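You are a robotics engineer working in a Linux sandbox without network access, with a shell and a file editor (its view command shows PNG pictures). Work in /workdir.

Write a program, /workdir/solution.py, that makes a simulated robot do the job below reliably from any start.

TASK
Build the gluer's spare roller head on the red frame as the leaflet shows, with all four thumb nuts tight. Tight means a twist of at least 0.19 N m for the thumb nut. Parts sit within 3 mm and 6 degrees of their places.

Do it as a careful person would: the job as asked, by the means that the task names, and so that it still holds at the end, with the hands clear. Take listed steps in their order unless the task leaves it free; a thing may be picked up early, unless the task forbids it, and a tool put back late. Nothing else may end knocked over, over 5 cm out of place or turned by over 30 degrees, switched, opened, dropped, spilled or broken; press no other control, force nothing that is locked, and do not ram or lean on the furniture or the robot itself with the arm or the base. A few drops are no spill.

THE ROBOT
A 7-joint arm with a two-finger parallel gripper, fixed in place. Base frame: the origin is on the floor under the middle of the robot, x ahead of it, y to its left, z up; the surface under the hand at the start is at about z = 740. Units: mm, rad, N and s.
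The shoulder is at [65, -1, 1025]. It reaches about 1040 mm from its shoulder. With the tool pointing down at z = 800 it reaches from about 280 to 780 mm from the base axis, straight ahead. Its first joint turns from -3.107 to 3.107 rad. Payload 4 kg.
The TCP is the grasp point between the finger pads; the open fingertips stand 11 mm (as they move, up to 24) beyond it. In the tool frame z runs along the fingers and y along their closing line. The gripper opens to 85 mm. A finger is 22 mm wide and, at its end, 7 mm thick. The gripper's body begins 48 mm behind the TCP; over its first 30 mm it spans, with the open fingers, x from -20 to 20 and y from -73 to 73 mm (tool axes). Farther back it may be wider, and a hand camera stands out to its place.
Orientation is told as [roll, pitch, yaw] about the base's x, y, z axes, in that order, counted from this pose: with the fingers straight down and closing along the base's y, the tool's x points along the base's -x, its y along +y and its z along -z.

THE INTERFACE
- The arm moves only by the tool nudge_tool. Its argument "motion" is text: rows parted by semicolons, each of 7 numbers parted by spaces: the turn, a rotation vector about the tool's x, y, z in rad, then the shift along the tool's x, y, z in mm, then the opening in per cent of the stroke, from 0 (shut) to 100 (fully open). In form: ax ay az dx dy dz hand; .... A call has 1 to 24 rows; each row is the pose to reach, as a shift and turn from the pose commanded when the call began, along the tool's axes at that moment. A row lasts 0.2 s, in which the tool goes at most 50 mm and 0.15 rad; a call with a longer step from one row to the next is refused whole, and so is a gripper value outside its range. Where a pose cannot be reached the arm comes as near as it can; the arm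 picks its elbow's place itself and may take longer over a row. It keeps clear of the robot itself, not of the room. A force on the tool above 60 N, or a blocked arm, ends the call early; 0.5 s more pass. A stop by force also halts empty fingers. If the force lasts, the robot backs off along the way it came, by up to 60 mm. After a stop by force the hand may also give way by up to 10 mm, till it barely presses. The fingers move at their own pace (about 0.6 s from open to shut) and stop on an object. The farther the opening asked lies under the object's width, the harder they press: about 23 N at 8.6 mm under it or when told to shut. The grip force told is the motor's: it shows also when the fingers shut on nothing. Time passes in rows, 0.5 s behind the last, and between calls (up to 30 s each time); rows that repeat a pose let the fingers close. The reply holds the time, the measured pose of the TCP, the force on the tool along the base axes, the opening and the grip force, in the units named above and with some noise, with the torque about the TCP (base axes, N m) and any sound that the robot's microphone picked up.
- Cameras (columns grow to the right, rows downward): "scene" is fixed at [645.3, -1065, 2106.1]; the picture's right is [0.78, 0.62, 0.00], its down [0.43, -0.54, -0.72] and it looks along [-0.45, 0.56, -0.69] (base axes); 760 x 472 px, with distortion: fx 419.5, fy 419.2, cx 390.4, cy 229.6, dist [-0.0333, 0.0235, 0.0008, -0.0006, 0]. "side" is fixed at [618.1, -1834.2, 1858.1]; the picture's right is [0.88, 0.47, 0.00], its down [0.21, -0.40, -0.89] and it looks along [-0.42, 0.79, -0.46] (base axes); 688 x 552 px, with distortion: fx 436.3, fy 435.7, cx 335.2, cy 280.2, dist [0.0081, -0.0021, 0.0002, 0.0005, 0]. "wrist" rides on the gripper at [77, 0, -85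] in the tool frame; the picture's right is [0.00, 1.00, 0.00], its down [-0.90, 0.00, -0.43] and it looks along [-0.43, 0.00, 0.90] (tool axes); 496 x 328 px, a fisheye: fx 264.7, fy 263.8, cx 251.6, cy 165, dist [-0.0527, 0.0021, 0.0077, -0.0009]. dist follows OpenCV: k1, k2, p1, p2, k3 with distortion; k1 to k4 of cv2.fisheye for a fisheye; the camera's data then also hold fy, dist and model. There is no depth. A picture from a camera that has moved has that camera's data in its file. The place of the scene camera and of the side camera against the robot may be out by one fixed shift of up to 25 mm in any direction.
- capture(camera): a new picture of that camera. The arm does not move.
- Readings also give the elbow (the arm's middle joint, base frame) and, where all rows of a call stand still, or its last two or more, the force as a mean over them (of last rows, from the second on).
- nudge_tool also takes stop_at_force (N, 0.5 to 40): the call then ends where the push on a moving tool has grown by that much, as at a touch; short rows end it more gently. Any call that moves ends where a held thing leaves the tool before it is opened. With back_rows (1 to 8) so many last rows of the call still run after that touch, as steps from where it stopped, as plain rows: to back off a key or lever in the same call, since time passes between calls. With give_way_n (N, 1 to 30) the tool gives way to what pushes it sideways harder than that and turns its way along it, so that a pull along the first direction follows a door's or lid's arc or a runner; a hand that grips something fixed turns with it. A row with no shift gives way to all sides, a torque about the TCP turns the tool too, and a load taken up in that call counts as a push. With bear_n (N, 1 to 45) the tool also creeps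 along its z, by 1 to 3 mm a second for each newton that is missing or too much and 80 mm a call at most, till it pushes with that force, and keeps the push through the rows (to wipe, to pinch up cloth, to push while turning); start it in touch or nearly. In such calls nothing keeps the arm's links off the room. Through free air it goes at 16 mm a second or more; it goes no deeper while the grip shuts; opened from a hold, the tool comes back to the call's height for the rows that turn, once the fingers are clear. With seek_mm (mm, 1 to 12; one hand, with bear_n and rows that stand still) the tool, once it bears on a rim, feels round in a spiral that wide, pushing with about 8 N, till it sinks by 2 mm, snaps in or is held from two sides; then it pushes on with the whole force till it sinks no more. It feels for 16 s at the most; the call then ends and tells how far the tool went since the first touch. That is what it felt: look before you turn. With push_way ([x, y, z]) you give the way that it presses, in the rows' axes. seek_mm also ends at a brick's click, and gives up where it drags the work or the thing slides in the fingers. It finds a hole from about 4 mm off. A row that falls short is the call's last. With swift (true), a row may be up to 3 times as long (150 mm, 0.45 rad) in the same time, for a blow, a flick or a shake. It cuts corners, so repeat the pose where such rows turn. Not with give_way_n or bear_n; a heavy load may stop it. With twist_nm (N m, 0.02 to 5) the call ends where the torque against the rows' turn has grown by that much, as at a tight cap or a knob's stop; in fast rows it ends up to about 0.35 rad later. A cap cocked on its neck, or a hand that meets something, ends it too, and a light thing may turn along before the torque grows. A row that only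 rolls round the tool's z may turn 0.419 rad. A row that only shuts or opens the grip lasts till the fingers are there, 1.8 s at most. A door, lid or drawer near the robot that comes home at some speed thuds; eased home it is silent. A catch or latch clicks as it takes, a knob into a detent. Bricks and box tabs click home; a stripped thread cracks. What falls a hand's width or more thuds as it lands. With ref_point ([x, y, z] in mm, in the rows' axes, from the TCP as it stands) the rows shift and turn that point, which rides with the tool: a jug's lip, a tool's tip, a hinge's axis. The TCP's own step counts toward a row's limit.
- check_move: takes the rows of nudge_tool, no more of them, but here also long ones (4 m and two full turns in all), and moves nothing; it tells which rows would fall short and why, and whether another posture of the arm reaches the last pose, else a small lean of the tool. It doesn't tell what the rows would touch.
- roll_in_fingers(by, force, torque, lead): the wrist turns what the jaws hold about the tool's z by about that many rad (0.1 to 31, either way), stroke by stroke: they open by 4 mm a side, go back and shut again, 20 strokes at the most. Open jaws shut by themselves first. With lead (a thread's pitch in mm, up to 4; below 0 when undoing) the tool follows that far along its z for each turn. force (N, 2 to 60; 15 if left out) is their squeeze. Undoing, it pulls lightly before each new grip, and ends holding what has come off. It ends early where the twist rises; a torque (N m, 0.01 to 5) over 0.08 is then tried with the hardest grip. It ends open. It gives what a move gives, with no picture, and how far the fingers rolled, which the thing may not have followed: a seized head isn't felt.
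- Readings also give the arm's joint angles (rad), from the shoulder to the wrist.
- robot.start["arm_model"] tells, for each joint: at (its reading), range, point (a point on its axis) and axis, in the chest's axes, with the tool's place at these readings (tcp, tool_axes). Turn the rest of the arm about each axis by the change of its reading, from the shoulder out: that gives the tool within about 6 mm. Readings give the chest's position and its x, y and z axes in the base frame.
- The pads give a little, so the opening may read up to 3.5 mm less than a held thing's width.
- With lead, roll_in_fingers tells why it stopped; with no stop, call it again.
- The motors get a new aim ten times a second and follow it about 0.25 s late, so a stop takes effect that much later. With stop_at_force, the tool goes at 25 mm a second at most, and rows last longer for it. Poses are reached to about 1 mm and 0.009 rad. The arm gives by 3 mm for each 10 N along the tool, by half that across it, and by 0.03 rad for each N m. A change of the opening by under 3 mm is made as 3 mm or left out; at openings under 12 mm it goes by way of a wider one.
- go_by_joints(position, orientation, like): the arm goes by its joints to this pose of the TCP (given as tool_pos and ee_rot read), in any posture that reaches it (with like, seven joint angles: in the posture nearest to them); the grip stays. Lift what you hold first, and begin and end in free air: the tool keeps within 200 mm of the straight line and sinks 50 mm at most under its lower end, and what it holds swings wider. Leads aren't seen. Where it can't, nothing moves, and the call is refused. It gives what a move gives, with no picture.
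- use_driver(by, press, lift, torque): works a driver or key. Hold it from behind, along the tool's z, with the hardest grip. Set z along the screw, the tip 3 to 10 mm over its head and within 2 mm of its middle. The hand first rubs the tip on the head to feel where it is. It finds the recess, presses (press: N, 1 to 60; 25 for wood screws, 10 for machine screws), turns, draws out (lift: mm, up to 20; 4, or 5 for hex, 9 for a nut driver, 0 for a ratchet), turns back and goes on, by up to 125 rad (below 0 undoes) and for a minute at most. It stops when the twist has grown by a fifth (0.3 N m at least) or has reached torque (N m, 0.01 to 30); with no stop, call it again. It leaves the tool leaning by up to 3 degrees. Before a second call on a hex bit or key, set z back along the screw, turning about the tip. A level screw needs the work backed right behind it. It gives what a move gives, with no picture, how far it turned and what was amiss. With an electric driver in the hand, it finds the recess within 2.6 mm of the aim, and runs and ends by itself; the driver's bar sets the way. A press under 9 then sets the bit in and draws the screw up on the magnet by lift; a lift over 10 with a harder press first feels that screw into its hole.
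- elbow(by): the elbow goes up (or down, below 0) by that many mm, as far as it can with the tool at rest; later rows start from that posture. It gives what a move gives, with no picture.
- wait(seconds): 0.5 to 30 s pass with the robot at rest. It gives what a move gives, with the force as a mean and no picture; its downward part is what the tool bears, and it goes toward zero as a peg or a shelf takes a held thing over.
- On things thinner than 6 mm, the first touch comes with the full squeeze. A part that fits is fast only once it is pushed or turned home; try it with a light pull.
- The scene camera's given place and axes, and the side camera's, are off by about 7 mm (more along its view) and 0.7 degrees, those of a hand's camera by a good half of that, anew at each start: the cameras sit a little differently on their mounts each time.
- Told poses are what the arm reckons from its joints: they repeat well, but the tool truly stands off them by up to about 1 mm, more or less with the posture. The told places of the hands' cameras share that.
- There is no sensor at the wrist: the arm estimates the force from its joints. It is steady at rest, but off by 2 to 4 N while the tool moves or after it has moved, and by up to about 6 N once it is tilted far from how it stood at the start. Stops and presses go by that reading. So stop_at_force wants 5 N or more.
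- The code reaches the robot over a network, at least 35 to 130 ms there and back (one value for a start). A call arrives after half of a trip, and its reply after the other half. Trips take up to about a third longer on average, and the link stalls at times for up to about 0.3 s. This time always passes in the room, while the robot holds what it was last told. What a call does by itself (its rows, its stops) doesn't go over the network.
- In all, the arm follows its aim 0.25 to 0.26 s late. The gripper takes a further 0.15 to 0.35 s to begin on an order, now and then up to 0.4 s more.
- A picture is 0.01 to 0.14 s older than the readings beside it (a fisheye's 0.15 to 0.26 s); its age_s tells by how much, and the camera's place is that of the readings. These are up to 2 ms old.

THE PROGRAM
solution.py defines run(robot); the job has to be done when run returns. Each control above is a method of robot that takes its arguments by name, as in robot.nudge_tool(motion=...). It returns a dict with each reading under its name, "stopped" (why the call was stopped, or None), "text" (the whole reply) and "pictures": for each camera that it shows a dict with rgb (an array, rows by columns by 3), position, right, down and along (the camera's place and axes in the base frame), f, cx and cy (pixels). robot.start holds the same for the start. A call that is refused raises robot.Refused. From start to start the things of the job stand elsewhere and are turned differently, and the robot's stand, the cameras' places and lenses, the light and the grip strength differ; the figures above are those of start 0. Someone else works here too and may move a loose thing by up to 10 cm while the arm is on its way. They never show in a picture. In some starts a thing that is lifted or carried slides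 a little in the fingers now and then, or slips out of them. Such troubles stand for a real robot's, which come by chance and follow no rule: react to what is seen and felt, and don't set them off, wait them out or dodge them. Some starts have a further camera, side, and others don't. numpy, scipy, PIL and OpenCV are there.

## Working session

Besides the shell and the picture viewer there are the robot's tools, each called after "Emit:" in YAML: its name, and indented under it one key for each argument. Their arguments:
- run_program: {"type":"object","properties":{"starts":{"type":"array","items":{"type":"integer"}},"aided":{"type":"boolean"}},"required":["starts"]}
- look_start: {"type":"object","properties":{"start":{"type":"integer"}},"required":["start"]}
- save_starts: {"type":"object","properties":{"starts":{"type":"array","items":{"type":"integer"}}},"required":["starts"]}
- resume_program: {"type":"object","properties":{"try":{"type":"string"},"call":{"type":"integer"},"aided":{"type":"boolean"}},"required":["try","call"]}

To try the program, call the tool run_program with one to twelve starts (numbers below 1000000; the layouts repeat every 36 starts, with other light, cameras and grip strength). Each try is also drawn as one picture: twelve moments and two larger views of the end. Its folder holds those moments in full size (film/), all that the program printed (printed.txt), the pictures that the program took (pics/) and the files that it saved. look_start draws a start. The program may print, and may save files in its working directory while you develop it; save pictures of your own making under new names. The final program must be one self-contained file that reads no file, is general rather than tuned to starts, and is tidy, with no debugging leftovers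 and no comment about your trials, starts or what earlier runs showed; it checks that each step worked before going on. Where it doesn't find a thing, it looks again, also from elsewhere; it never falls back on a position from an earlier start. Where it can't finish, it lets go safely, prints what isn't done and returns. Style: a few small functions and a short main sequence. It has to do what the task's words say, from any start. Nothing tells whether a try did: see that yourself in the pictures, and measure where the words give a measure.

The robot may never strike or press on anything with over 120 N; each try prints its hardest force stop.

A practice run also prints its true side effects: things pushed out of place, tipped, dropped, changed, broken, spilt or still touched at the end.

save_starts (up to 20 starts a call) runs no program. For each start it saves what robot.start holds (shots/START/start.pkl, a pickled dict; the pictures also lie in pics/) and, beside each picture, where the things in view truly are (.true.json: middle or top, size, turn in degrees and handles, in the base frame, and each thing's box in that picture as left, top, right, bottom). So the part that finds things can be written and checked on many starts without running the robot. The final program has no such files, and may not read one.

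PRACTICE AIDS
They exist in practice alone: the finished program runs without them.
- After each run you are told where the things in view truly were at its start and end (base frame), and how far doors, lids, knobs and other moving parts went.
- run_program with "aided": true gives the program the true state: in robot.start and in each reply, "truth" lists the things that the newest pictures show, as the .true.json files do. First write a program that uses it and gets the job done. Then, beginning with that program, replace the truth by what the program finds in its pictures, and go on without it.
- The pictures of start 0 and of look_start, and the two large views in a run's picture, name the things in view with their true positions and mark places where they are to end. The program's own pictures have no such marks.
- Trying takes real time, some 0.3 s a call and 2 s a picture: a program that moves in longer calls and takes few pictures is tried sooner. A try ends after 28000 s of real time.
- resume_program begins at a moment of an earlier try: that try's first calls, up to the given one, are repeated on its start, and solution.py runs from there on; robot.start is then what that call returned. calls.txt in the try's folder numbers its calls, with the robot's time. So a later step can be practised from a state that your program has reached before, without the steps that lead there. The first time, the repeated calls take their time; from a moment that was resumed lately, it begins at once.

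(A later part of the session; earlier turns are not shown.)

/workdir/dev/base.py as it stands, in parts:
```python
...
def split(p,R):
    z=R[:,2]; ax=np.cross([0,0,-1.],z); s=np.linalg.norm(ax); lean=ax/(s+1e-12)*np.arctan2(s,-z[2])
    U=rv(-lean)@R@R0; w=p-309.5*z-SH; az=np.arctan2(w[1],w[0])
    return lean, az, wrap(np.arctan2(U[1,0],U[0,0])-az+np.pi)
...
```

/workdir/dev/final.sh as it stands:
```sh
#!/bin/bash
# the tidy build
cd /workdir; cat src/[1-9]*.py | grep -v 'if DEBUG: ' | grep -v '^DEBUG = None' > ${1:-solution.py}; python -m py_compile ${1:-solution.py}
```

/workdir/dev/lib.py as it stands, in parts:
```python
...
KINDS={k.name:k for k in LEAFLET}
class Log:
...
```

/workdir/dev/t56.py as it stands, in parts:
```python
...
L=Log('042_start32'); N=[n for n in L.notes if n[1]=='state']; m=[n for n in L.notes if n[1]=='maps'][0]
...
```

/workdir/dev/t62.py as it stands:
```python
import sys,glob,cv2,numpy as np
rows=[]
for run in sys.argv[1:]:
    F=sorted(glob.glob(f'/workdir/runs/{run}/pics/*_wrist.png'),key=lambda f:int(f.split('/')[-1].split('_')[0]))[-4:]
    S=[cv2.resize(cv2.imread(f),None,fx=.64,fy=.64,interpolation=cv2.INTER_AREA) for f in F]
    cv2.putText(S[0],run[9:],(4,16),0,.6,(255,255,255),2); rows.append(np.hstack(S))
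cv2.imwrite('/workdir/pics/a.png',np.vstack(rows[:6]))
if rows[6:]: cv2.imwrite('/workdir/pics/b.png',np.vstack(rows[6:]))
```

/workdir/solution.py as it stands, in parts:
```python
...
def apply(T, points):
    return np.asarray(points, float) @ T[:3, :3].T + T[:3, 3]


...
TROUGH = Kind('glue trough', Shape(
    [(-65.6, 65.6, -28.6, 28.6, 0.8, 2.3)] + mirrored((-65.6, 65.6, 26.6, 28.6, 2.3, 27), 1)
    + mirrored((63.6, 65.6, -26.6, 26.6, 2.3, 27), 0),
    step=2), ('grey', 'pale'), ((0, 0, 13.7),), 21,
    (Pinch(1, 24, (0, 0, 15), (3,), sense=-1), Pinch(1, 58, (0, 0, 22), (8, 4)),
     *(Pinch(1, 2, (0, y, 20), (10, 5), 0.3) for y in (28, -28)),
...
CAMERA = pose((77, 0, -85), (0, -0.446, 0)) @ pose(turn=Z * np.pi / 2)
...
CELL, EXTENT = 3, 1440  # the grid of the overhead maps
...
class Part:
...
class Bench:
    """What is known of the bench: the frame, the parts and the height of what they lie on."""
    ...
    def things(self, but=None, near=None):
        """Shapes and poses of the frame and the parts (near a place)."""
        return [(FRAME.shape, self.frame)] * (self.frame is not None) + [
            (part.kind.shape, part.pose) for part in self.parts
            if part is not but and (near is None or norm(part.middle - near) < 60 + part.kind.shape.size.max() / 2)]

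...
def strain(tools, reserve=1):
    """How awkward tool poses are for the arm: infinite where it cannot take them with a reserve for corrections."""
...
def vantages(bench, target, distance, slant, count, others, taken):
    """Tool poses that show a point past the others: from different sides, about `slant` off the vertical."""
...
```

View /workdir/pics/a.png

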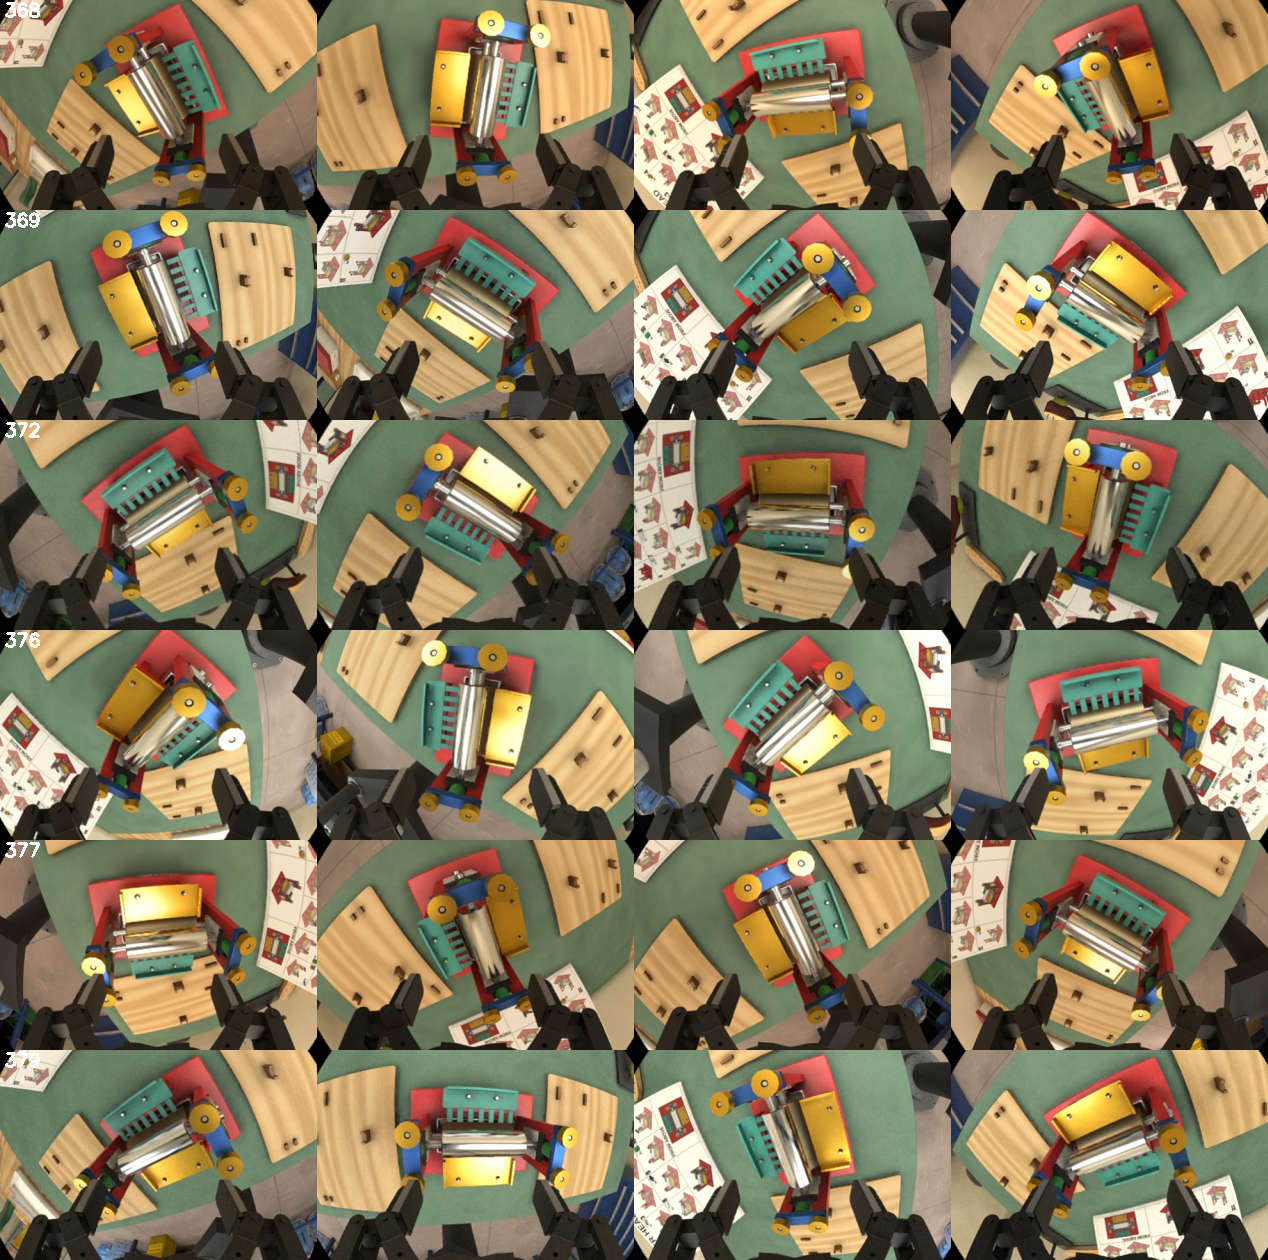

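View /workdir/pics/b.png

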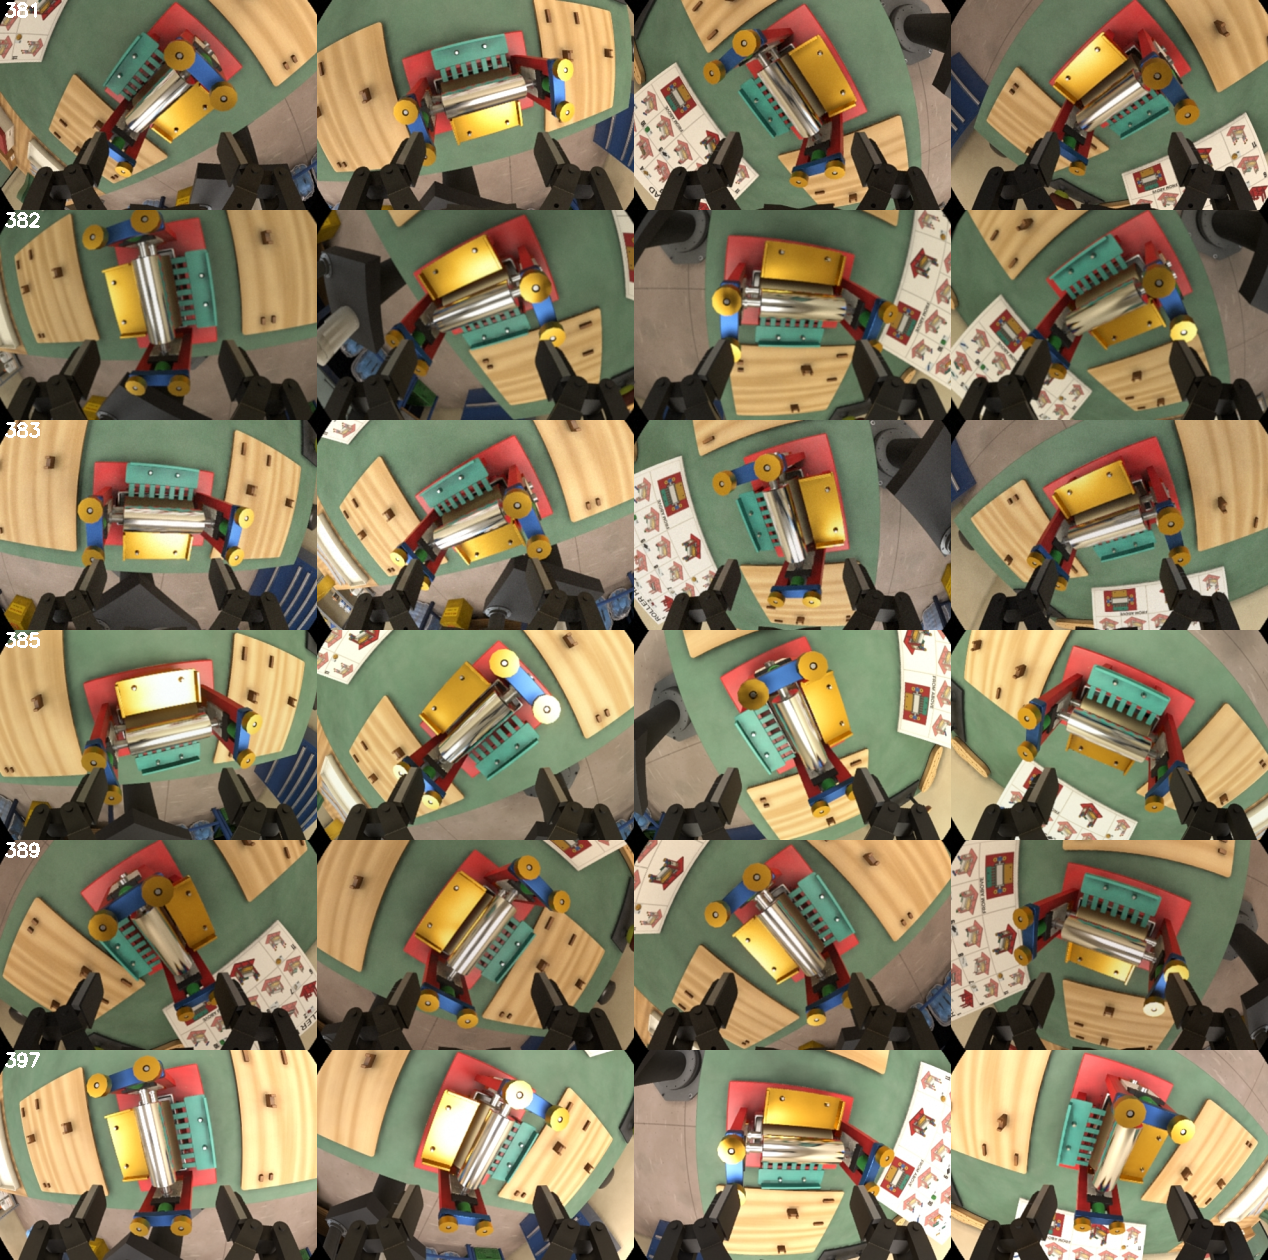

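```bash
cd /workdir/dev && cat > t63.py <<'E'
from replay import *
for run in sorted(os.listdir('/workdir/runs')):
    if run[:3] not in ('038','042'): continue
    try: L=Log(run)
    except Exception: continue
    m=[n for n in L.notes if n[1]=='maps'][0]; st=[n for n in L.notes if n[1]=='state'][1]
    B=Bench(m[2]+EXTENT//2); B.frame=st[2][0]; B.parts=[Part(KINDS[n],T,s) for n,T,s in st[2][1]]; B.ground,B.bare,B.area,B.boards=m[3]+740.,m[4],m[5],m[6]
    p=[q for q in B.parts if q.kind is TROUGH][0]; target=apply(B.frame,TROUGH.seats[0]+TROUGH.shape.middle)
    T=vantages(B,target,200,0.4,4,B.things(p,target),())
    print(run,len(T),[tuple(apply(inv(B.frame)@t,CAMERA[:3,3]).round().astype(int).tolist()) for t in T],np.array([strain(t) for t in T]))
E
python t63.py; python t56.py; cd /workdir; dev/final.sh; python dev/unused.py; diff solution.py good/final_044.py; awk 'length>120' solution.py | wc -l; grep -c DEBUG solution.py; grep -n "open(\|pickle\|import" solution.py
```

```text
038_start41 4 [(-63, -42, 214), (58, 36, 217), (-60, 80, 202), (69, -112, 180)] [0.06 0.08 0.06 0.26]
038_start42 4 [(78, -3, 213), (-63, -27, 217), (-28, 118, 187), (41, 70, 211)] [0.08 0.08 0.26 0.06]
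038_start51 4 [(-68, 6, 217), (98, 12, 203), (37, -77, 210), (-14, 118, 190)] [0.   0.13 0.12 0.2 ]
038_start72 4 [(-58, -54, 212), (80, -1, 212), (-39, 64, 214), (36, -71, 212)] [0.11 0.1  0.09 0.11]
038_start74 4 [(-73, 31, 212), (71, -24, 214), (-37, -126, 179), (-62, -51, 212)] [0.08 0.11 0.23 0.09]
038_start75 4 [(68, 10, 217), (-99, 8, 203), (-34, -80, 209), (12, 120, 189)] [0.   0.13 0.12 0.2 ]
038_start82 4 [(64, 42, 213), (-58, -36, 217), (59, -80, 202), (-67, 112, 180)] [0.06 0.08 0.06 0.26]
038_start83 4 [(73, -22, 213), (-71, 16, 215), (58, 59, 211), (-56, -66, 209)] [0.09 0.11 0.09 0.11]
038_start85 4 [(62, 48, 213), (-54, -41, 217), (64, -75, 203), (-73, 107, 182)] [0.06 0.08 0.06 0.26]
038_start86 4 [(64, -23, 217), (-43, 93, 201), (-67, -54, 209), (65, 61, 208)] [0.   0.12 0.12 0.06]
038_start87 4 [(-74, 13, 214), (55, -41, 217), (55, 70, 208), (-52, -76, 206)] [0.07 0.08 0.12 0.06]
038_start90 4 [(41, -68, 212), (-77, 21, 212), (56, 51, 214), (-54, -58, 212)] [0.11 0.1  0.09 0.11]
042_start20 4 [(76, -25, 212), (-65, 22, 217), (-55, -62, 211), (30, 37, 223)] [0.08 0.04 0.11 0.16]
042_start24 4 [(-67, -12, 217), (97, -1, 203), (5, 113, 194), (22, -134, 176)] [0.   0.13 0.27 0.25]
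042_start30 4 [(-75, 15, 213), (72, -8, 215), (-52, -64, 211), (49, 71, 209)] [0.09 0.11 0.09 0.11]
042_start31 4 [(-78, -15, 212), (67, 13, 217), (-50, 62, 212), (47, -69, 210)] [0.08 0.04 0.09 0.11]
042_start32 4 [(64, 47, 212), (-63, -54, 211), (-65, 70, 204), (62, -77, 203)] [0.09 0.11 0.09 0.1 ]
042_start33 4 [(61, 49, 213), (-54, -42, 217), (65, -74, 203), (-75, 105, 182)] [0.05 0.08 0.06 0.27]
042_start34 4 [(-79, -7, 212), (59, 34, 217), (51, -76, 207), (-40, 120, 184)] [0.08 0.08 0.12 0.21]
042_start35 4 [(-75, 18, 213), (66, -18, 217), (-24, -138, 172), (61, 66, 207)] [0.06 0.06 0.46 0.09]
bridge bar True None 36
green buffer True (85.2, 0, 124) 31
chrome roller True (0, 0, 100) 33
1579,1580c1579
<     limit = 0.065 if part.kind is TROUGH else 0.04 if part.kind.large else 0.125
<     return norm(shift[:2]) < 2.4 and -4 < shift[2] < 1.6 and turn < limit
---
>     return norm(shift[:2]) < 2.4 and -4 < shift[2] < 1.6 and turn < (0.04 if part.kind.large else 0.125)
1588,1595c1587
<     best = best_of(kind, fits, views, others)
<     if kind is TROUGH:  # its bright rim alone holds a fit, however the rest is tipped about the rim
<         tips = lattice((-0.13, -0.07, 0, 0.07, 0.13), (-0.05, 0, 0.05), (0,))
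<         fits += [fit(kind.shape, best.pose @ pose(Z * 27, tip) @ pose(-Z * 27), views, FREE, others, (3, 2, 1.5, 1.5))
<                  for tip in tips]
<         best = best_of(kind, fits, views, others)
<     else:
<         best = level_if_likely(kind, best, views, others)
---
>     best = level_if_likely(kind, best_of(kind, fits, views, others), views, others)
1623d1614
<     count = 4 if part.kind is TROUGH else 2
1625c1616
<         views = look_at(arm, bench, apply(bench.frame, seat + part.kind.shape.middle), 200, 0.4, count, part)
---
>         views = look_at(arm, bench, apply(bench.frame, seat + part.kind.shape.middle), 200, 0.4, 2, part)
0
0
6:from dataclasses import dataclass
7:from functools import lru_cache
8:from itertools import product
10:import cv2
11:import numpy as np
12:from numpy.linalg import inv, norm
13:from scipy.ndimage import maximum_filter
14:from scipy.spatial.transform import Rotation
Traceback (most recent call last):
  File "/workdir/dev/t63.py", line 8, in <module>
    p=[q for q in B.parts if q.kind is TROUGH][0]; target=apply(B.frame,TROUGH.seats[0]+TROUGH.shape.middle)
      ~~~~~~~~~~~~~~~~~~~~~~~~~~~~~~~~~~~~~~~~^^^
IndexError: list index out of range
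Traceback (most recent call last):
  File "/workdir/dev/unused.py", line 2, in <module>
    src=open(sys.argv[1]).read(); t=ast.parse(src)
             ~~~~~~~~^^^
IndexError: list index out of range
```

```bash
cd /workdir; python dev/unused.py solution.py; cp solution.py good/final_045.py; cp -r src good/src_045; ls runs | sed 's/.*start//' | sort -nu | tr '\n' ' '
```

```text
unused def run
long lines []
0 1 2 3 4 5 6 7 8 9 10 11 12 13 14 15 16 17 18 19 20 21 22 23 24 25 26 27 28 29 30 31 32 33 34 35 37 40 41 42 43 44 45 48 51 52 53 55 72 74 75 82 83 85 86 87 90 114 115 290 361 364 367 368 369 372 376 377 379 381 382 383 385 389 397 
```

Emit:
run_program:
  starts: [432,434,435,437,438,442,445,446,450,458,459,460]

```text
start 432: the program ran to its end; ended at 2745 s after 1235 calls; force stops 0; side effects: none; picture: runs/045_start432/film.png
truly, at the start (base frame, mm): roller frame middle [480.0, 292.0, 823.0], turned -45.0 degrees; glue trough middle [804.0, 126.0, 762.0], turned -164.0 degrees; short bearing block middle [297.0, 305.0, 750.0], turned 117.0 degrees; tall bearing block middle [112.0, 513.0, 773.0], turned -177.0 degrees; keeper block middle [176.0, 470.0, 759.0], turned -48.0 degrees; green buffer middle [127.0, 328.0, 749.0], turned -37.0 degrees; bridge bar middle [74.0, 449.0, 763.0], turned 45.0 degrees; short bearing block middle [540.0, 80.0, 760.0], turned -45.0 degrees; tall bearing block middle [644.0, -16.0, 773.0], turned -30.0 degrees; keeper block middle [667.0, -47.0, 759.0], turned -45.0 degrees; green buffer middle [547.0, -6.0, 758.0], turned 145.0 degrees; bridge bar middle [491.0, 32.0, 763.0], turned 45.0 degrees; ribbed glue roller middle [245.0, 493.0, 775.0], turned -45.0 degrees; chrome roller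 middle [663.0, 76.0, 775.0], turned -45.0 degrees; brass feed plate middle [308.0, 574.0, 764.0], turned -174.0 degrees; stripper comb middle [710.0, 253.0, 753.0], turned 110.0 degrees
truly, at the end (base frame, mm): roller frame middle [480.0, 291.0, 823.0], turned -45.0 degrees; glue trough middle [480.0, 292.0, 767.0], turned 135.0 degrees; short bearing block middle [420.0, 351.0, 791.0], turned -45.0 degrees; tall bearing block middle [420.0, 351.0, 826.0], turned 135.0 degrees; keeper block middle [420.0, 352.0, 859.0], turned -45.0 degrees; green buffer middle [419.0, 352.0, 872.0], turned 22.0 degrees; bridge bar middle [420.0, 352.0, 887.0], turned -45.0 degrees; short bearing block middle [540.0, 231.0, 791.0], turned -45.0 degrees; tall bearing block middle [539.0, 231.0, 826.0], turned -45.0 degrees; keeper block middle [539.0, 231.0, 859.0], turned -45.0 degrees; green buffer middle [539.0, 231.0, 872.0], turned -171.0 degrees; bridge bar middle [539.0, 231.0, 887.0], turned 135.0 degrees; ribbed glue roller middle [479.0, 292.0, 792.0], turned 135.0 degrees; chrome roller middle [479.0, 291.0, 839.0], turned -45.0 degrees; brass feed plate middle [443.0, 256.0, 818.0], turned -45.0 degrees; stripper comb middle [516.0, 327.0, 818.0], turned -45.0 degrees
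The roller head is built and its four nuts are tight.

start 434: the program ran to its end; ended at 2692 s after 1187 calls; force stops 0; side effects: none; picture: runs/045_start434/film.png
truly, at the start (base frame, mm): roller frame middle [463.0, -18.0, 823.0], turned 94.0 degrees; glue trough middle [644.0, -359.0, 762.0], turned -60.0 degrees; short bearing block middle [438.0, 185.0, 760.0], turned -90.0 degrees; tall bearing block middle [428.0, 398.0, 773.0], turned -78.0 degrees; keeper block middle [454.0, 241.0, 759.0], turned 152.0 degrees; green buffer middle [419.0, 319.0, 758.0], turned 58.0 degrees; bridge bar middle [370.0, 365.0, 763.0], turned 0.0 degrees; short bearing block middle [332.0, -330.0, 757.0], turned -51.0 degrees; tall bearing block middle [430.0, -292.0, 773.0], turned 48.0 degrees; keeper block middle [444.0, -369.0, 759.0], turned 77.0 degrees; green buffer middle [426.0, -409.0, 758.0], turned -92.0 degrees; bridge bar middle [370.0, -225.0, 763.0], turned 0.0 degrees; ribbed glue roller middle [522.0, 275.0, 775.0], turned -90.0 degrees; chrome roller middle [522.0, -315.0, 775.0], turned -90.0 degrees; brass feed plate middle [649.0, 222.0, 756.0], turned -130.0 degrees; stripper comb middle [685.0, -193.0, 753.0], turned -170.0 degrees
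truly, at the end (base frame, mm): roller frame middle [463.0, -18.0, 823.0], turned 94.0 degrees; glue trough middle [462.0, -18.0, 767.0], turned -86.0 degrees; short bearing block middle [457.0, 68.0, 791.0], turned -86.0 degrees; tall bearing block middle [457.0, 67.0, 826.0], turned -86.0 degrees; keeper block middle [457.0, 68.0, 859.0], turned 94.0 degrees; green buffer middle [457.0, 68.0, 872.0], turned 20.0 degrees; bridge bar middle [470.0, -102.0, 887.0], turned -86.0 degrees; short bearing block middle [469.0, -102.0, 791.0], turned 94.0 degrees; tall bearing block middle [469.0, -102.0, 826.0], turned 94.0 degrees; keeper block middle [469.0, -102.0, 859.0], turned 94.0 degrees; green buffer middle [470.0, -102.0, 872.0], turned -35.0 degrees; bridge bar middle [457.0, 68.0, 887.0], turned 94.0 degrees; ribbed glue roller middle [463.0, -16.0, 792.0], turned 94.0 degrees; chrome roller middle [463.0, -16.0, 839.0], turned -86.0 degrees; brass feed plate middle [513.0, -13.0, 818.0], turned 94.0 degrees; stripper comb middle [412.0, -21.0, 818.0], turned 94.0 degrees
Looking again: the short bearing block is not where it was.
Looking again: the feed plate is not in the fingers.
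The roller head is built and its four nuts are tight.

start 435: the program ran to its end; ended at 2576 s after 1117 calls; force stops 0; side effects: none; picture: runs/045_start435/film.png
truly, at the start (base frame, mm): roller frame middle [416.0, 462.0, 823.0], turned 44.0 degrees; glue trough middle [795.0, 343.0, 762.0], turned -112.0 degrees; short bearing block middle [271.0, 551.0, 760.0], turned 123.0 degrees; tall bearing block middle [116.0, 581.0, 769.0], turned -32.0 degrees; keeper block middle [37.0, 636.0, 750.0], turned 57.0 degrees; green buffer middle [169.0, 625.0, 758.0], turned 125.0 degrees; bridge bar middle [93.0, 682.0, 763.0], turned 38.0 degrees; short bearing block middle [552.0, 303.0, 760.0], turned -148.0 degrees; tall bearing block middle [641.0, 210.0, 773.0], turned -100.0 degrees; keeper block middle [667.0, 165.0, 759.0], turned -45.0 degrees; green buffer middle [584.0, 232.0, 758.0], turned -131.0 degrees; bridge bar middle [491.0, 244.0, 763.0], turned 45.0 degrees; ribbed glue roller middle [268.0, 706.0, 775.0], turned -52.0 degrees; chrome roller middle [663.0, 288.0, 775.0], turned -45.0 degrees; brass feed plate middle [362.0, 821.0, 755.0], turned 172.0 degrees; stripper comb middle [673.0, 404.0, 765.0], turned -45.0 degrees
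truly, at the end (base frame, mm): roller frame middle [416.0, 463.0, 823.0], turned 45.0 degrees; glue trough middle [416.0, 463.0, 767.0], turned -135.0 degrees; short bearing block middle [476.0, 522.0, 791.0], turned -135.0 degrees; tall bearing block middle [355.0, 403.0, 826.0], turned 44.0 degrees; keeper block middle [356.0, 403.0, 859.0], turned 45.0 degrees; green buffer middle [355.0, 403.0, 872.0], turned 175.0 degrees; bridge bar middle [354.0, 403.0, 887.0], turned 45.0 degrees; short bearing block middle [355.0, 403.0, 791.0], turned 44.0 degrees; tall bearing block middle [477.0, 522.0, 826.0], turned 44.0 degrees; keeper block middle [476.0, 522.0, 859.0], turned 44.0 degrees; green buffer middle [475.0, 522.0, 872.0], turned -23.0 degrees; bridge bar middle [476.0, 522.0, 887.0], turned -135.0 degrees; ribbed glue roller middle [416.0, 462.0, 792.0], turned -135.0 degrees; chrome roller middle [416.0, 463.0, 839.0], turned 44.0 degrees; brass feed plate middle [452.0, 427.0, 818.0], turned 45.0 degrees; stripper comb middle [380.0, 500.0, 818.0], turned 44.0 degrees
The roller head is built and its four nuts are tight.

start 437: the program ran to its end; ended at 2776 s after 1240 calls; force stops 0; side effects: none; picture: runs/045_start437/film.png
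truly, at the start (base frame, mm): roller frame middle [420.0, 381.0, 823.0], turned -134.0 degrees; glue trough middle [812.0, 194.0, 762.0], turned -45.0 degrees; short bearing block middle [294.0, 480.0, 760.0], turned -111.0 degrees; tall bearing block middle [130.0, 590.0, 773.0], turned -72.0 degrees; keeper block middle [164.0, 449.0, 758.0], turned 148.0 degrees; green buffer middle [227.0, 493.0, 758.0], turned 41.0 degrees; bridge bar middle [108.0, 549.0, 763.0], turned 46.0 degrees; short bearing block middle [575.0, 186.0, 760.0], turned -45.0 degrees; tall bearing block middle [581.0, 71.0, 773.0], turned 173.0 degrees; keeper block middle [637.0, 6.0, 759.0], turned -140.0 degrees; green buffer middle [595.0, 141.0, 758.0], turned 69.0 degrees; bridge bar middle [527.0, 138.0, 763.0], turned 45.0 degrees; ribbed glue roller middle [278.0, 594.0, 775.0], turned -44.0 degrees; chrome roller middle [698.0, 182.0, 775.0], turned -45.0 degrees; brass feed plate middle [333.0, 710.0, 760.0], turned -42.0 degrees; stripper comb middle [753.0, 354.0, 753.0], turned -94.0 degrees
truly, at the end (base frame, mm): roller frame middle [420.0, 381.0, 823.0], turned -134.0 degrees; glue trough middle [419.0, 381.0, 767.0], turned -134.0 degrees; short bearing block middle [361.0, 319.0, 791.0], turned 46.0 degrees; tall bearing block middle [479.0, 442.0, 826.0], turned 46.0 degrees; keeper block middle [361.0, 319.0, 859.0], turned 46.0 degrees; green buffer middle [361.0, 319.0, 872.0], turned 106.0 degrees; bridge bar middle [478.0, 442.0, 887.0], turned 46.0 degrees; short bearing block middle [479.0, 442.0, 791.0], turned 47.0 degrees; tall bearing block middle [361.0, 319.0, 826.0], turned -134.0 degrees; keeper block middle [479.0, 442.0, 859.0], turned 46.0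 degrees; green buffer middle [478.0, 441.0, 872.0], turned -167.0 degrees; bridge bar middle [360.0, 320.0, 887.0], turned -134.0 degrees; ribbed glue roller middle [420.0, 381.0, 792.0], turned -134.0 degrees; chrome roller middle [421.0, 380.0, 839.0], turned 46.0 degrees; brass feed plate middle [382.0, 416.0, 818.0], turned -134.0 degrees; stripper comb middle [457.0, 345.0, 818.0], turned -134.0 degrees
Looking again: the thumb nut is not in the fingers.
The roller head is built and its four nuts are tight.

start 438: the program ran to its end; ended at 2881 s after 1287 calls; force stops 0; side effects: none; picture: runs/045_start438/film.png
truly, at the start (base frame, mm): roller frame middle [467.0, 209.0, 823.0], turned 35.0 degrees; glue trough middle [794.0, 204.0, 753.0], turned -39.0 degrees; short bearing block middle [333.0, 324.0, 760.0], turned 120.0 degrees; tall bearing block middle [185.0, 426.0, 773.0], turned -40.0 degrees; keeper block middle [224.0, 409.0, 759.0], turned -43.0 degrees; green buffer middle [107.0, 366.0, 749.0], turned 63.0 degrees; bridge bar middle [112.0, 420.0, 763.0], turned 47.0 degrees; short bearing block middle [575.0, 45.0, 760.0], turned -45.0 degrees; tall bearing block middle [639.0, -19.0, 773.0], turned -45.0 degrees; keeper block middle [691.0, -40.0, 759.0], turned 53.0 degrees; green buffer middle [598.0, 7.0, 758.0], turned -105.0 degrees; bridge bar middle [527.0, -4.0, 763.0], turned 45.0 degrees; ribbed glue roller middle [282.0, 470.0, 775.0], turned -43.0 degrees; chrome roller middle [698.0, 40.0, 775.0], turned -45.0 degrees; brass feed plate middle [445.0, 501.0, 756.0], turned -102.0 degrees; stripper comb middle [709.0, 157.0, 765.0], turned -45.0 degrees
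truly, at the end (base frame, mm): roller frame middle [467.0, 209.0, 823.0], turned 35.0 degrees; glue trough middle [467.0, 209.0, 767.0], turned 35.0 degrees; short bearing block middle [537.0, 257.0, 791.0], turned 35.0 degrees; tall bearing block middle [397.0, 160.0, 826.0], turned -145.0 degrees; keeper block middle [397.0, 160.0, 859.0], turned -145.0 degrees; green buffer middle [397.0, 160.0, 872.0], turned -78.0 degrees; bridge bar middle [398.0, 160.0, 887.0], turned -145.0 degrees; short bearing block middle [398.0, 160.0, 791.0], turned -145.0 degrees; tall bearing block middle [537.0, 257.0, 826.0], turned -145.0 degrees; keeper block middle [536.0, 257.0, 859.0], turned 35.0 degrees; green buffer middle [536.0, 258.0, 872.0], turned -176.0 degrees; bridge bar middle [537.0, 257.0, 887.0], turned 35.0 degrees; ribbed glue roller middle [467.0, 209.0, 792.0], turned -145.0 degrees; chrome roller middle [468.0, 209.0, 839.0], turned 35.0 degrees; brass feed plate middle [496.0, 167.0, 818.0], turned 35.0 degrees; stripper comb middle [438.0, 251.0, 818.0], turned 35.0 degrees
Looking again: the fingers got no grip on the thumb nut.
The roller head is built and its four nuts are tight.

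start 442: the program ran to its end; ended at 2666 s after 1157 calls; force stops 0; side effects: none; picture: runs/045_start442/film.png
truly, at the start (base frame, mm): roller frame middle [400.0, 419.0, 823.0], turned 50.0 degrees; glue trough middle [759.0, 218.0, 762.0], turned 45.0 degrees; short bearing block middle [274.0, 482.0, 760.0], turned -36.0 degrees; tall bearing block middle [103.0, 590.0, 773.0], turned -78.0 degrees; keeper block middle [141.0, 524.0, 759.0], turned 58.0 degrees; green buffer middle [63.0, 474.0, 749.0], turned -168.0 degrees; bridge bar middle [39.0, 555.0, 763.0], turned 45.0 degrees; short bearing block middle [498.0, 162.0, 760.0], turned -24.0 degrees; tall bearing block middle [569.0, 125.0, 773.0], turned -43.0 degrees; keeper block middle [597.0, 70.0, 759.0], turned -73.0 degrees; green buffer middle [633.0, 120.0, 758.0], turned 131.0 degrees; bridge bar middle [457.0, 137.0, 763.0], turned 47.0 degrees; ribbed glue roller middle [210.0, 599.0, 775.0], turned -45.0 degrees; chrome roller middle [626.0, 187.0, 775.0], turned -43.0 degrees; brass feed plate middle [324.0, 670.0, 756.0], turned -166.0 degrees; stripper comb middle [628.0, 331.0, 762.0], turned 43.0 degrees
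truly, at the end (base frame, mm): roller frame middle [400.0, 419.0, 823.0], turned 50.0 degrees; glue trough middle [400.0, 419.0, 767.0], turned 50.0 degrees; short bearing block middle [455.0, 484.0, 791.0], turned 50.0 degrees; tall bearing block middle [455.0, 485.0, 826.0], turned 50.0 degrees; keeper block middle [455.0, 484.0, 859.0], turned 50.0 degrees; green buffer middle [455.0, 484.0, 872.0], turned -114.0 degrees; bridge bar middle [344.0, 354.0, 887.0], turned 50.0 degrees; short bearing block middle [345.0, 354.0, 791.0], turned 50.0 degrees; tall bearing block middle [345.0, 354.0, 826.0], turned 50.0 degrees; keeper block middle [346.0, 354.0, 859.0], turned 50.0 degrees; green buffer middle [345.0, 355.0, 872.0], turned -107.0 degrees; bridge bar middle [454.0, 484.0, 887.0], turned -130.0 degrees; ribbed glue roller middle [400.0, 420.0, 792.0], turned -130.0 degrees; chrome roller middle [400.0, 420.0, 839.0], turned 50.0 degrees; brass feed plate middle [439.0, 386.0, 818.0], turned 50.0 degrees; stripper comb middle [361.0, 452.0, 818.0], turned 50.0 degrees
The roller head is built and its four nuts are tight.

start 445: the program ran to its end; ended at 2991 s after 1286 calls; force stops 0; side effects: none; picture: runs/045_start445/film.png
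truly, at the start (base frame, mm): roller frame middle [375.0, 361.0, 823.0], turned 43.0 degrees; glue trough middle [804.0, 270.0, 758.0], turned -135.0 degrees; short bearing block middle [255.0, 470.0, 760.0], turned -116.0 degrees; tall bearing block middle [185.0, 507.0, 773.0], turned -3.0 degrees; keeper block middle [146.0, 567.0, 759.0], turned -98.0 degrees; green buffer middle [78.0, 618.0, 758.0], turned 134.0 degrees; bridge bar middle [39.0, 555.0, 763.0], turned 45.0 degrees; short bearing block middle [511.0, 201.0, 760.0], turned 155.0 degrees; tall bearing block middle [588.0, 147.0, 773.0], turned 126.0 degrees; keeper block middle [641.0, 86.0, 759.0], turned 6.0 degrees; green buffer middle [525.0, 74.0, 758.0], turned -45.0 degrees; bridge bar middle [465.0, 135.0, 763.0], turned 45.0 degrees; ribbed glue roller middle [210.0, 599.0, 775.0], turned -45.0 degrees; chrome roller middle [636.0, 177.0, 775.0], turned -45.0 degrees; brass feed plate middle [303.0, 780.0, 747.0], turned -15.0 degrees; stripper comb middle [722.0, 303.0, 758.0], turned -117.0 degrees
truly, at the end (base frame, mm): roller frame middle [376.0, 360.0, 823.0], turned 42.0 degrees; glue trough middle [375.0, 361.0, 767.0], turned -138.0 degrees; short bearing block middle [438.0, 417.0, 791.0], turned -138.0 degrees; tall bearing block middle [438.0, 417.0, 826.0], turned 42.0 degrees; keeper block middle [438.0, 417.0, 859.0], turned 42.0 degrees; green buffer middle [312.0, 304.0, 872.0], turned 171.0 degrees; bridge bar middle [312.0, 303.0, 887.0], turned 42.0 degrees; short bearing block middle [312.0, 303.0, 791.0], turned -138.0 degrees; tall bearing block middle [312.0, 303.0, 826.0], turned -138.0 degrees; keeper block middle [312.0, 303.0, 859.0], turned 43.0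 degrees; green buffer middle [438.0, 417.0, 872.0], turned 78.0 degrees; bridge bar middle [438.0, 418.0, 887.0], turned -138.0 degrees; ribbed glue roller middle [376.0, 360.0, 792.0], turned -138.0 degrees; chrome roller middle [376.0, 360.0, 839.0], turned 42.0 degrees; brass feed plate middle [410.0, 323.0, 818.0], turned 42.0 degrees; stripper comb middle [341.0, 398.0, 818.0], turned 42.0 degrees
The roller head is built and its four nuts are tight.

start 446: the program ran to its end; ended at 2755 s after 1217 calls; force stops 0; side effects: none; picture: runs/045_start446/film.png
truly, at the start (base frame, mm): roller frame middle [472.0, 265.0, 823.0], turned 53.0 degrees; glue trough middle [807.0, 128.0, 761.0], turned 116.0 degrees; short bearing block middle [372.0, 341.0, 751.0], turned -40.0 degrees; tall bearing block middle [127.0, 526.0, 773.0], turned -111.0 degrees; keeper block middle [155.0, 428.0, 759.0], turned 105.0 degrees; green buffer middle [242.0, 426.0, 758.0], turned 25.0 degrees; bridge bar middle [82.0, 449.0, 763.0], turned 50.0 degrees; short bearing block middle [557.0, 48.0, 760.0], turned -166.0 degrees; tall bearing block middle [610.0, -15.0, 773.0], turned 13.0 degrees; keeper block middle [650.0, -42.0, 759.0], turned -45.0 degrees; green buffer middle [552.0, -28.0, 758.0], turned -45.0 degrees; bridge bar middle [491.0, 32.0, 763.0], turned 45.0 degrees; ribbed glue roller middle [248.0, 508.0, 775.0], turned -40.0 degrees; chrome roller middle [663.0, 76.0, 775.0], turned -45.0 degrees; brass feed plate middle [327.0, 648.0, 753.0], turned 100.0 degrees; stripper comb middle [678.0, 216.0, 763.0], turned 161.0 degrees
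truly, at the end (base frame, mm): roller frame middle [472.0, 265.0, 823.0], turned 53.0 degrees; glue trough middle [472.0, 265.0, 767.0], turned 53.0 degrees; short bearing block middle [421.0, 198.0, 791.0], turned 53.0 degrees; tall bearing block middle [421.0, 198.0, 826.0], turned 53.0 degrees; keeper block middle [524.0, 333.0, 859.0], turned 53.0 degrees; green buffer middle [523.0, 333.0, 872.0], turned -58.0 degrees; bridge bar middle [421.0, 198.0, 887.0], turned -127.0 degrees; short bearing block middle [524.0, 334.0, 791.0], turned -127.0 degrees; tall bearing block middle [523.0, 333.0, 826.0], turned 53.0 degrees; keeper block middle [422.0, 198.0, 859.0], turned -127.0 degrees; green buffer middle [422.0, 197.0, 872.0], turned -79.0 degrees; bridge bar middle [524.0, 333.0, 887.0], turned 53.0 degrees; ribbed glue roller middle [473.0, 266.0, 792.0], turned -127.0 degrees; chrome roller middle [472.0, 265.0, 839.0], turned 53.0 degrees; brass feed plate middle [513.0, 234.0, 818.0], turned 53.0 degrees; stripper comb middle [432.0, 297.0, 818.0], turned 53.0 degrees
Looking again: the thumb nut is not where it was.
Looking again: the thumb nut is not in the fingers.
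The roller head is built and its four nuts are tight.

start 450: the program ran to its end; ended at 2600 s after 1164 calls; force stops 0; side effects: none; picture: runs/045_start450/film.png
truly, at the start (base frame, mm): roller frame middle [462.0, 295.0, 823.0], turned -48.0 degrees; glue trough middle [796.0, 150.0, 762.0], turned 161.0 degrees; short bearing block middle [288.0, 418.0, 760.0], turned -48.0 degrees; tall bearing block middle [167.0, 551.0, 773.0], turned -48.0 degrees; keeper block middle [173.0, 388.0, 756.0], turned 1.0 degrees; green buffer middle [280.0, 463.0, 758.0], turned 99.0 degrees; bridge bar middle [117.0, 505.0, 763.0], turned 42.0 degrees; short bearing block middle [568.0, 101.0, 760.0], turned -28.0 degrees; tall bearing block middle [677.0, 39.0, 773.0], turned -43.0 degrees; keeper block middle [702.0, 0.0, 759.0], turned -44.0 degrees; green buffer middle [586.0, 17.0, 758.0], turned -44.0 degrees; bridge bar middle [524.0, 75.0, 763.0], turned 46.0 degrees; ribbed glue roller middle [290.0, 541.0, 775.0], turned -48.0 degrees; chrome roller middle [694.0, 123.0, 775.0], turned -44.0 degrees; brass feed plate middle [435.0, 538.0, 756.0], turned 25.0 degrees; stripper comb middle [721.0, 278.0, 759.0], turned 12.0 degrees
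truly, at the end (base frame, mm): roller frame middle [462.0, 295.0, 823.0], turned -48.0 degrees; glue trough middle [461.0, 294.0, 767.0], turned 132.0 degrees; short bearing block middle [404.0, 358.0, 791.0], turned -48.0 degrees; tall bearing block middle [404.0, 358.0, 826.0], turned -48.0 degrees; keeper block middle [404.0, 358.0, 859.0], turned -48.0 degrees; green buffer middle [404.0, 358.0, 872.0], turned 65.0 degrees; bridge bar middle [405.0, 359.0, 887.0], turned -48.0 degrees; short bearing block middle [519.0, 232.0, 791.0], turned -48.0 degrees; tall bearing block middle [519.0, 232.0, 826.0], turned -48.0 degrees; keeper block middle [519.0, 232.0, 859.0], turned -48.0 degrees; green buffer middle [519.0, 232.0, 872.0], turned -7.0 degrees; bridge bar middle [518.0, 233.0, 887.0], turned 132.0 degrees; ribbed glue roller middle [461.0, 296.0, 792.0], turned 132.0 degrees; chrome roller middle [461.0, 296.0, 839.0], turned -48.0 degrees; brass feed plate middle [424.0, 261.0, 818.0], turned -48.0 degrees; stripper comb middle [499.0, 330.0, 818.0], turned -48.0 degrees
Looking again: the thumb nut is not in the fingers.
Looking again: the thumb nut is not in the fingers.
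The roller head is built and its four nuts are tight.

start 458: the program ran to its end; ended at 2588 s after 1111 calls; force stops 0; side effects: none; picture: runs/045_start458/film.png
truly, at the start (base frame, mm): roller frame middle [461.0, 279.0, 823.0], turned -49.0 degrees; glue trough middle [777.0, 88.0, 762.0], turned -45.0 degrees; short bearing block middle [357.0, 417.0, 760.0], turned -87.0 degrees; tall bearing block middle [154.0, 513.0, 773.0], turned 105.0 degrees; keeper block middle [183.0, 450.0, 759.0], turned -48.0 degrees; green buffer middle [96.0, 373.0, 749.0], turned 9.0 degrees; bridge bar middle [72.0, 471.0, 763.0], turned 42.0 degrees; short bearing block middle [570.0, 86.0, 760.0], turned 146.0 degrees; tall bearing block middle [587.0, 24.0, 773.0], turned 11.0 degrees; keeper block middle [667.0, -47.0, 759.0], turned -45.0 degrees; green buffer middle [639.0, -5.0, 758.0], turned 57.0 degrees; bridge bar middle [491.0, 32.0, 763.0], turned 45.0 degrees; ribbed glue roller middle [245.0, 506.0, 775.0], turned -48.0 degrees; chrome roller middle [663.0, 76.0, 775.0], turned -45.0 degrees; brass feed plate middle [399.0, 534.0, 756.0], turned -120.0 degrees; stripper comb middle [694.0, 200.0, 765.0], turned 169.0 degrees
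truly, at the end (base frame, mm): roller frame middle [462.0, 280.0, 823.0], turned -49.0 degrees; glue trough middle [462.0, 280.0, 767.0], turned 131.0 degrees; short bearing block middle [405.0, 344.0, 791.0], turned -49.0 degrees; tall bearing block middle [406.0, 344.0, 826.0], turned 131.0 degrees; keeper block middle [405.0, 344.0, 859.0], turned -49.0 degrees; green buffer middle [405.0, 345.0, 872.0], turned 1.0 degrees; bridge bar middle [406.0, 345.0, 887.0], turned -49.0 degrees; short bearing block middle [517.0, 216.0, 791.0], turned 131.0 degrees; tall bearing block middle [517.0, 216.0, 826.0], turned 131.0 degrees; keeper block middle [517.0, 216.0, 859.0], turned -49.0 degrees; green buffer middle [517.0, 216.0, 872.0], turned 101.0 degrees; bridge bar middle [517.0, 217.0, 887.0], turned 131.0 degrees; ribbed glue roller middle [461.0, 280.0, 792.0], turned 131.0 degrees; chrome roller middle [462.0, 280.0, 839.0], turned -49.0 degrees; brass feed plate middle [423.0, 246.0, 818.0], turned -49.0 degrees; stripper comb middle [500.0, 313.0, 818.0], turned -49.0 degrees
The roller head is built and its four nuts are tight.

start 459: the program ran to its end; ended at 2750 s after 1227 calls; force stops 0; side effects: none; picture: runs/045_start459/film.png
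truly, at the start (base frame, mm): roller frame middle [547.0, 361.0, 823.0], turned -48.0 degrees; glue trough middle [848.0, 159.0, 762.0], turned -45.0 degrees; short bearing block middle [428.0, 434.0, 750.0], turned -150.0 degrees; tall bearing block middle [222.0, 563.0, 773.0], turned 67.0 degrees; keeper block middle [272.0, 483.0, 759.0], turned 134.0 degrees; green buffer middle [226.0, 494.0, 758.0], turned 92.0 degrees; bridge bar middle [146.0, 523.0, 763.0], turned 43.0 degrees; short bearing block middle [610.0, 151.0, 760.0], turned -45.0 degrees; tall bearing block middle [674.0, 87.0, 773.0], turned -45.0 degrees; keeper block middle [675.0, -3.0, 759.0], turned 156.0 degrees; green buffer middle [738.0, 18.0, 758.0], turned -34.0 degrees; bridge bar middle [562.0, 103.0, 763.0], turned 45.0 degrees; ribbed glue roller middle [319.0, 562.0, 775.0], turned -47.0 degrees; chrome roller middle [733.0, 146.0, 775.0], turned -45.0 degrees; brass feed plate middle [337.0, 648.0, 764.0], turned 126.0 degrees; stripper comb middle [834.0, 281.0, 747.0], turned -43.0 degrees
truly, at the end (base frame, mm): roller frame middle [547.0, 361.0, 823.0], turned -48.0 degrees; glue trough middle [547.0, 361.0, 767.0], turned -49.0 degrees; short bearing block middle [490.0, 425.0, 791.0], turned -48.0 degrees; tall bearing block middle [490.0, 425.0, 826.0], turned -48.0 degrees; keeper block middle [490.0, 425.0, 859.0], turned 132.0 degrees; bridge bar middle [490.0, 426.0, 887.0], turned -48.0 degrees; short bearing block middle [604.0, 298.0, 791.0], turned -48.0 degrees; tall bearing block middle [603.0, 298.0, 826.0], turned -48.0 degrees; keeper block middle [604.0, 299.0, 859.0], turned 132.0 degrees; green buffer middle [604.0, 299.0, 872.0], turned 15.0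 degrees; bridge bar middle [603.0, 299.0, 887.0], turned 132.0 degrees; ribbed glue roller middle [547.0, 361.0, 792.0], turned 132.0 degrees; chrome roller middle [547.0, 362.0, 839.0], turned -48.0 degrees; brass feed plate middle [509.0, 328.0, 818.0], turned -48.0 degrees; stripper comb middle [584.0, 396.0, 818.0], turned -48.0 degrees; thumb nut middle [509.0, 442.0, 899.0], turned 84.0 degrees
Looking again: the glue trough is not in the fingers.
The roller head is built and its four nuts are tight.

start 460: the program ran to its end; ended at 3187 s after 1453 calls; force stops 0; side effects: none; picture: runs/045_start460/film.png
truly, at the start (base frame, mm): roller frame middle [514.0, 267.0, 823.0], turned -32.0 degrees; glue trough middle [871.0, 117.0, 762.0], turned 137.0 degrees; short bearing block middle [371.0, 384.0, 760.0], turned -171.0 degrees; tall bearing block middle [255.0, 511.0, 773.0], turned 143.0 degrees; keeper block middle [187.0, 414.0, 750.0], turned -149.0 degrees; green buffer middle [299.0, 487.0, 758.0], turned -160.0 degrees; bridge bar middle [180.0, 484.0, 763.0], turned 45.0 degrees; short bearing block middle [654.0, 151.0, 760.0], turned -142.0 degrees; tall bearing block middle [697.0, 89.0, 773.0], turned -119.0 degrees; keeper block middle [735.0, 3.0, 759.0], turned 101.0 degrees; green buffer middle [682.0, 27.0, 758.0], turned 57.0 degrees; bridge bar middle [598.0, 67.0, 763.0], turned 45.0 degrees; ribbed glue roller middle [351.0, 528.0, 775.0], turned -45.0 degrees; chrome roller middle [769.0, 111.0, 775.0], turned -45.0 degrees; brass feed plate middle [462.0, 564.0, 756.0], turned 147.0 degrees; stripper comb middle [942.0, 208.0, 747.0], turned 168.0 degrees
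truly, at the end (base frame, mm): roller frame middle [514.0, 269.0, 823.0], turned -33.0 degrees; glue trough middle [514.0, 268.0, 767.0], turned 147.0 degrees; short bearing block middle [443.0, 316.0, 791.0], turned 147.0 degrees; tall bearing block middle [443.0, 316.0, 826.0], turned 147.0 degrees; keeper block middle [443.0, 315.0, 859.0], turned 146.0 degrees; green buffer middle [442.0, 316.0, 872.0], turned 163.0 degrees; bridge bar middle [443.0, 316.0, 887.0], turned -33.0 degrees; short bearing block middle [586.0, 223.0, 791.0], turned -33.0 degrees; tall bearing block middle [586.0, 223.0, 826.0], turned -33.0 degrees; keeper block middle [585.0, 223.0, 859.0], turned 147.0 degrees; green buffer middle [586.0, 223.0, 872.0], turned 125.0 degrees; bridge bar middle [586.0, 223.0, 887.0], turned 147.0 degrees; ribbed glue roller middle [515.0, 269.0, 792.0], turned 147.0 degrees; chrome roller middle [514.0, 269.0, 839.0], turned -33.0 degrees; brass feed plate middle [487.0, 226.0, 818.0], turned -33.0 degrees; stripper comb middle [541.0, 312.0, 818.0], turned -33.0 degrees
Looking again: the short bearing block has shifted too far in the fingers.
Looking again: the short bearing block does not go into its place.
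Looking again: the thumb nut is not in the fingers.
The roller head is built and its four nuts are tight.
```

```bash
cd /workdir/dev && python t62.py $(cd ../runs; ls -d 045_*); python - <<'E'
import glob,cv2,numpy as np
F=sorted(glob.glob('/workdir/runs/045_start459/pics/*_wrist.png'),key=lambda f:int(f.split('/')[-1].split('_')[0]))[-4:]
S=[cv2.resize(cv2.imread(f),None,fx=1.3,fy=1.3,interpolation=cv2.INTER_CUBIC) for f in F]
cv2.imwrite('/workdir/pics/c.png',np.vstack([np.hstack(S[:2]),np.hstack(S[2:])]))
E
cd /workdir; cmp solution.py good/final_045.py && cmp solution.py runs/045_start460/solution.py && echo same
```

```text
same
```

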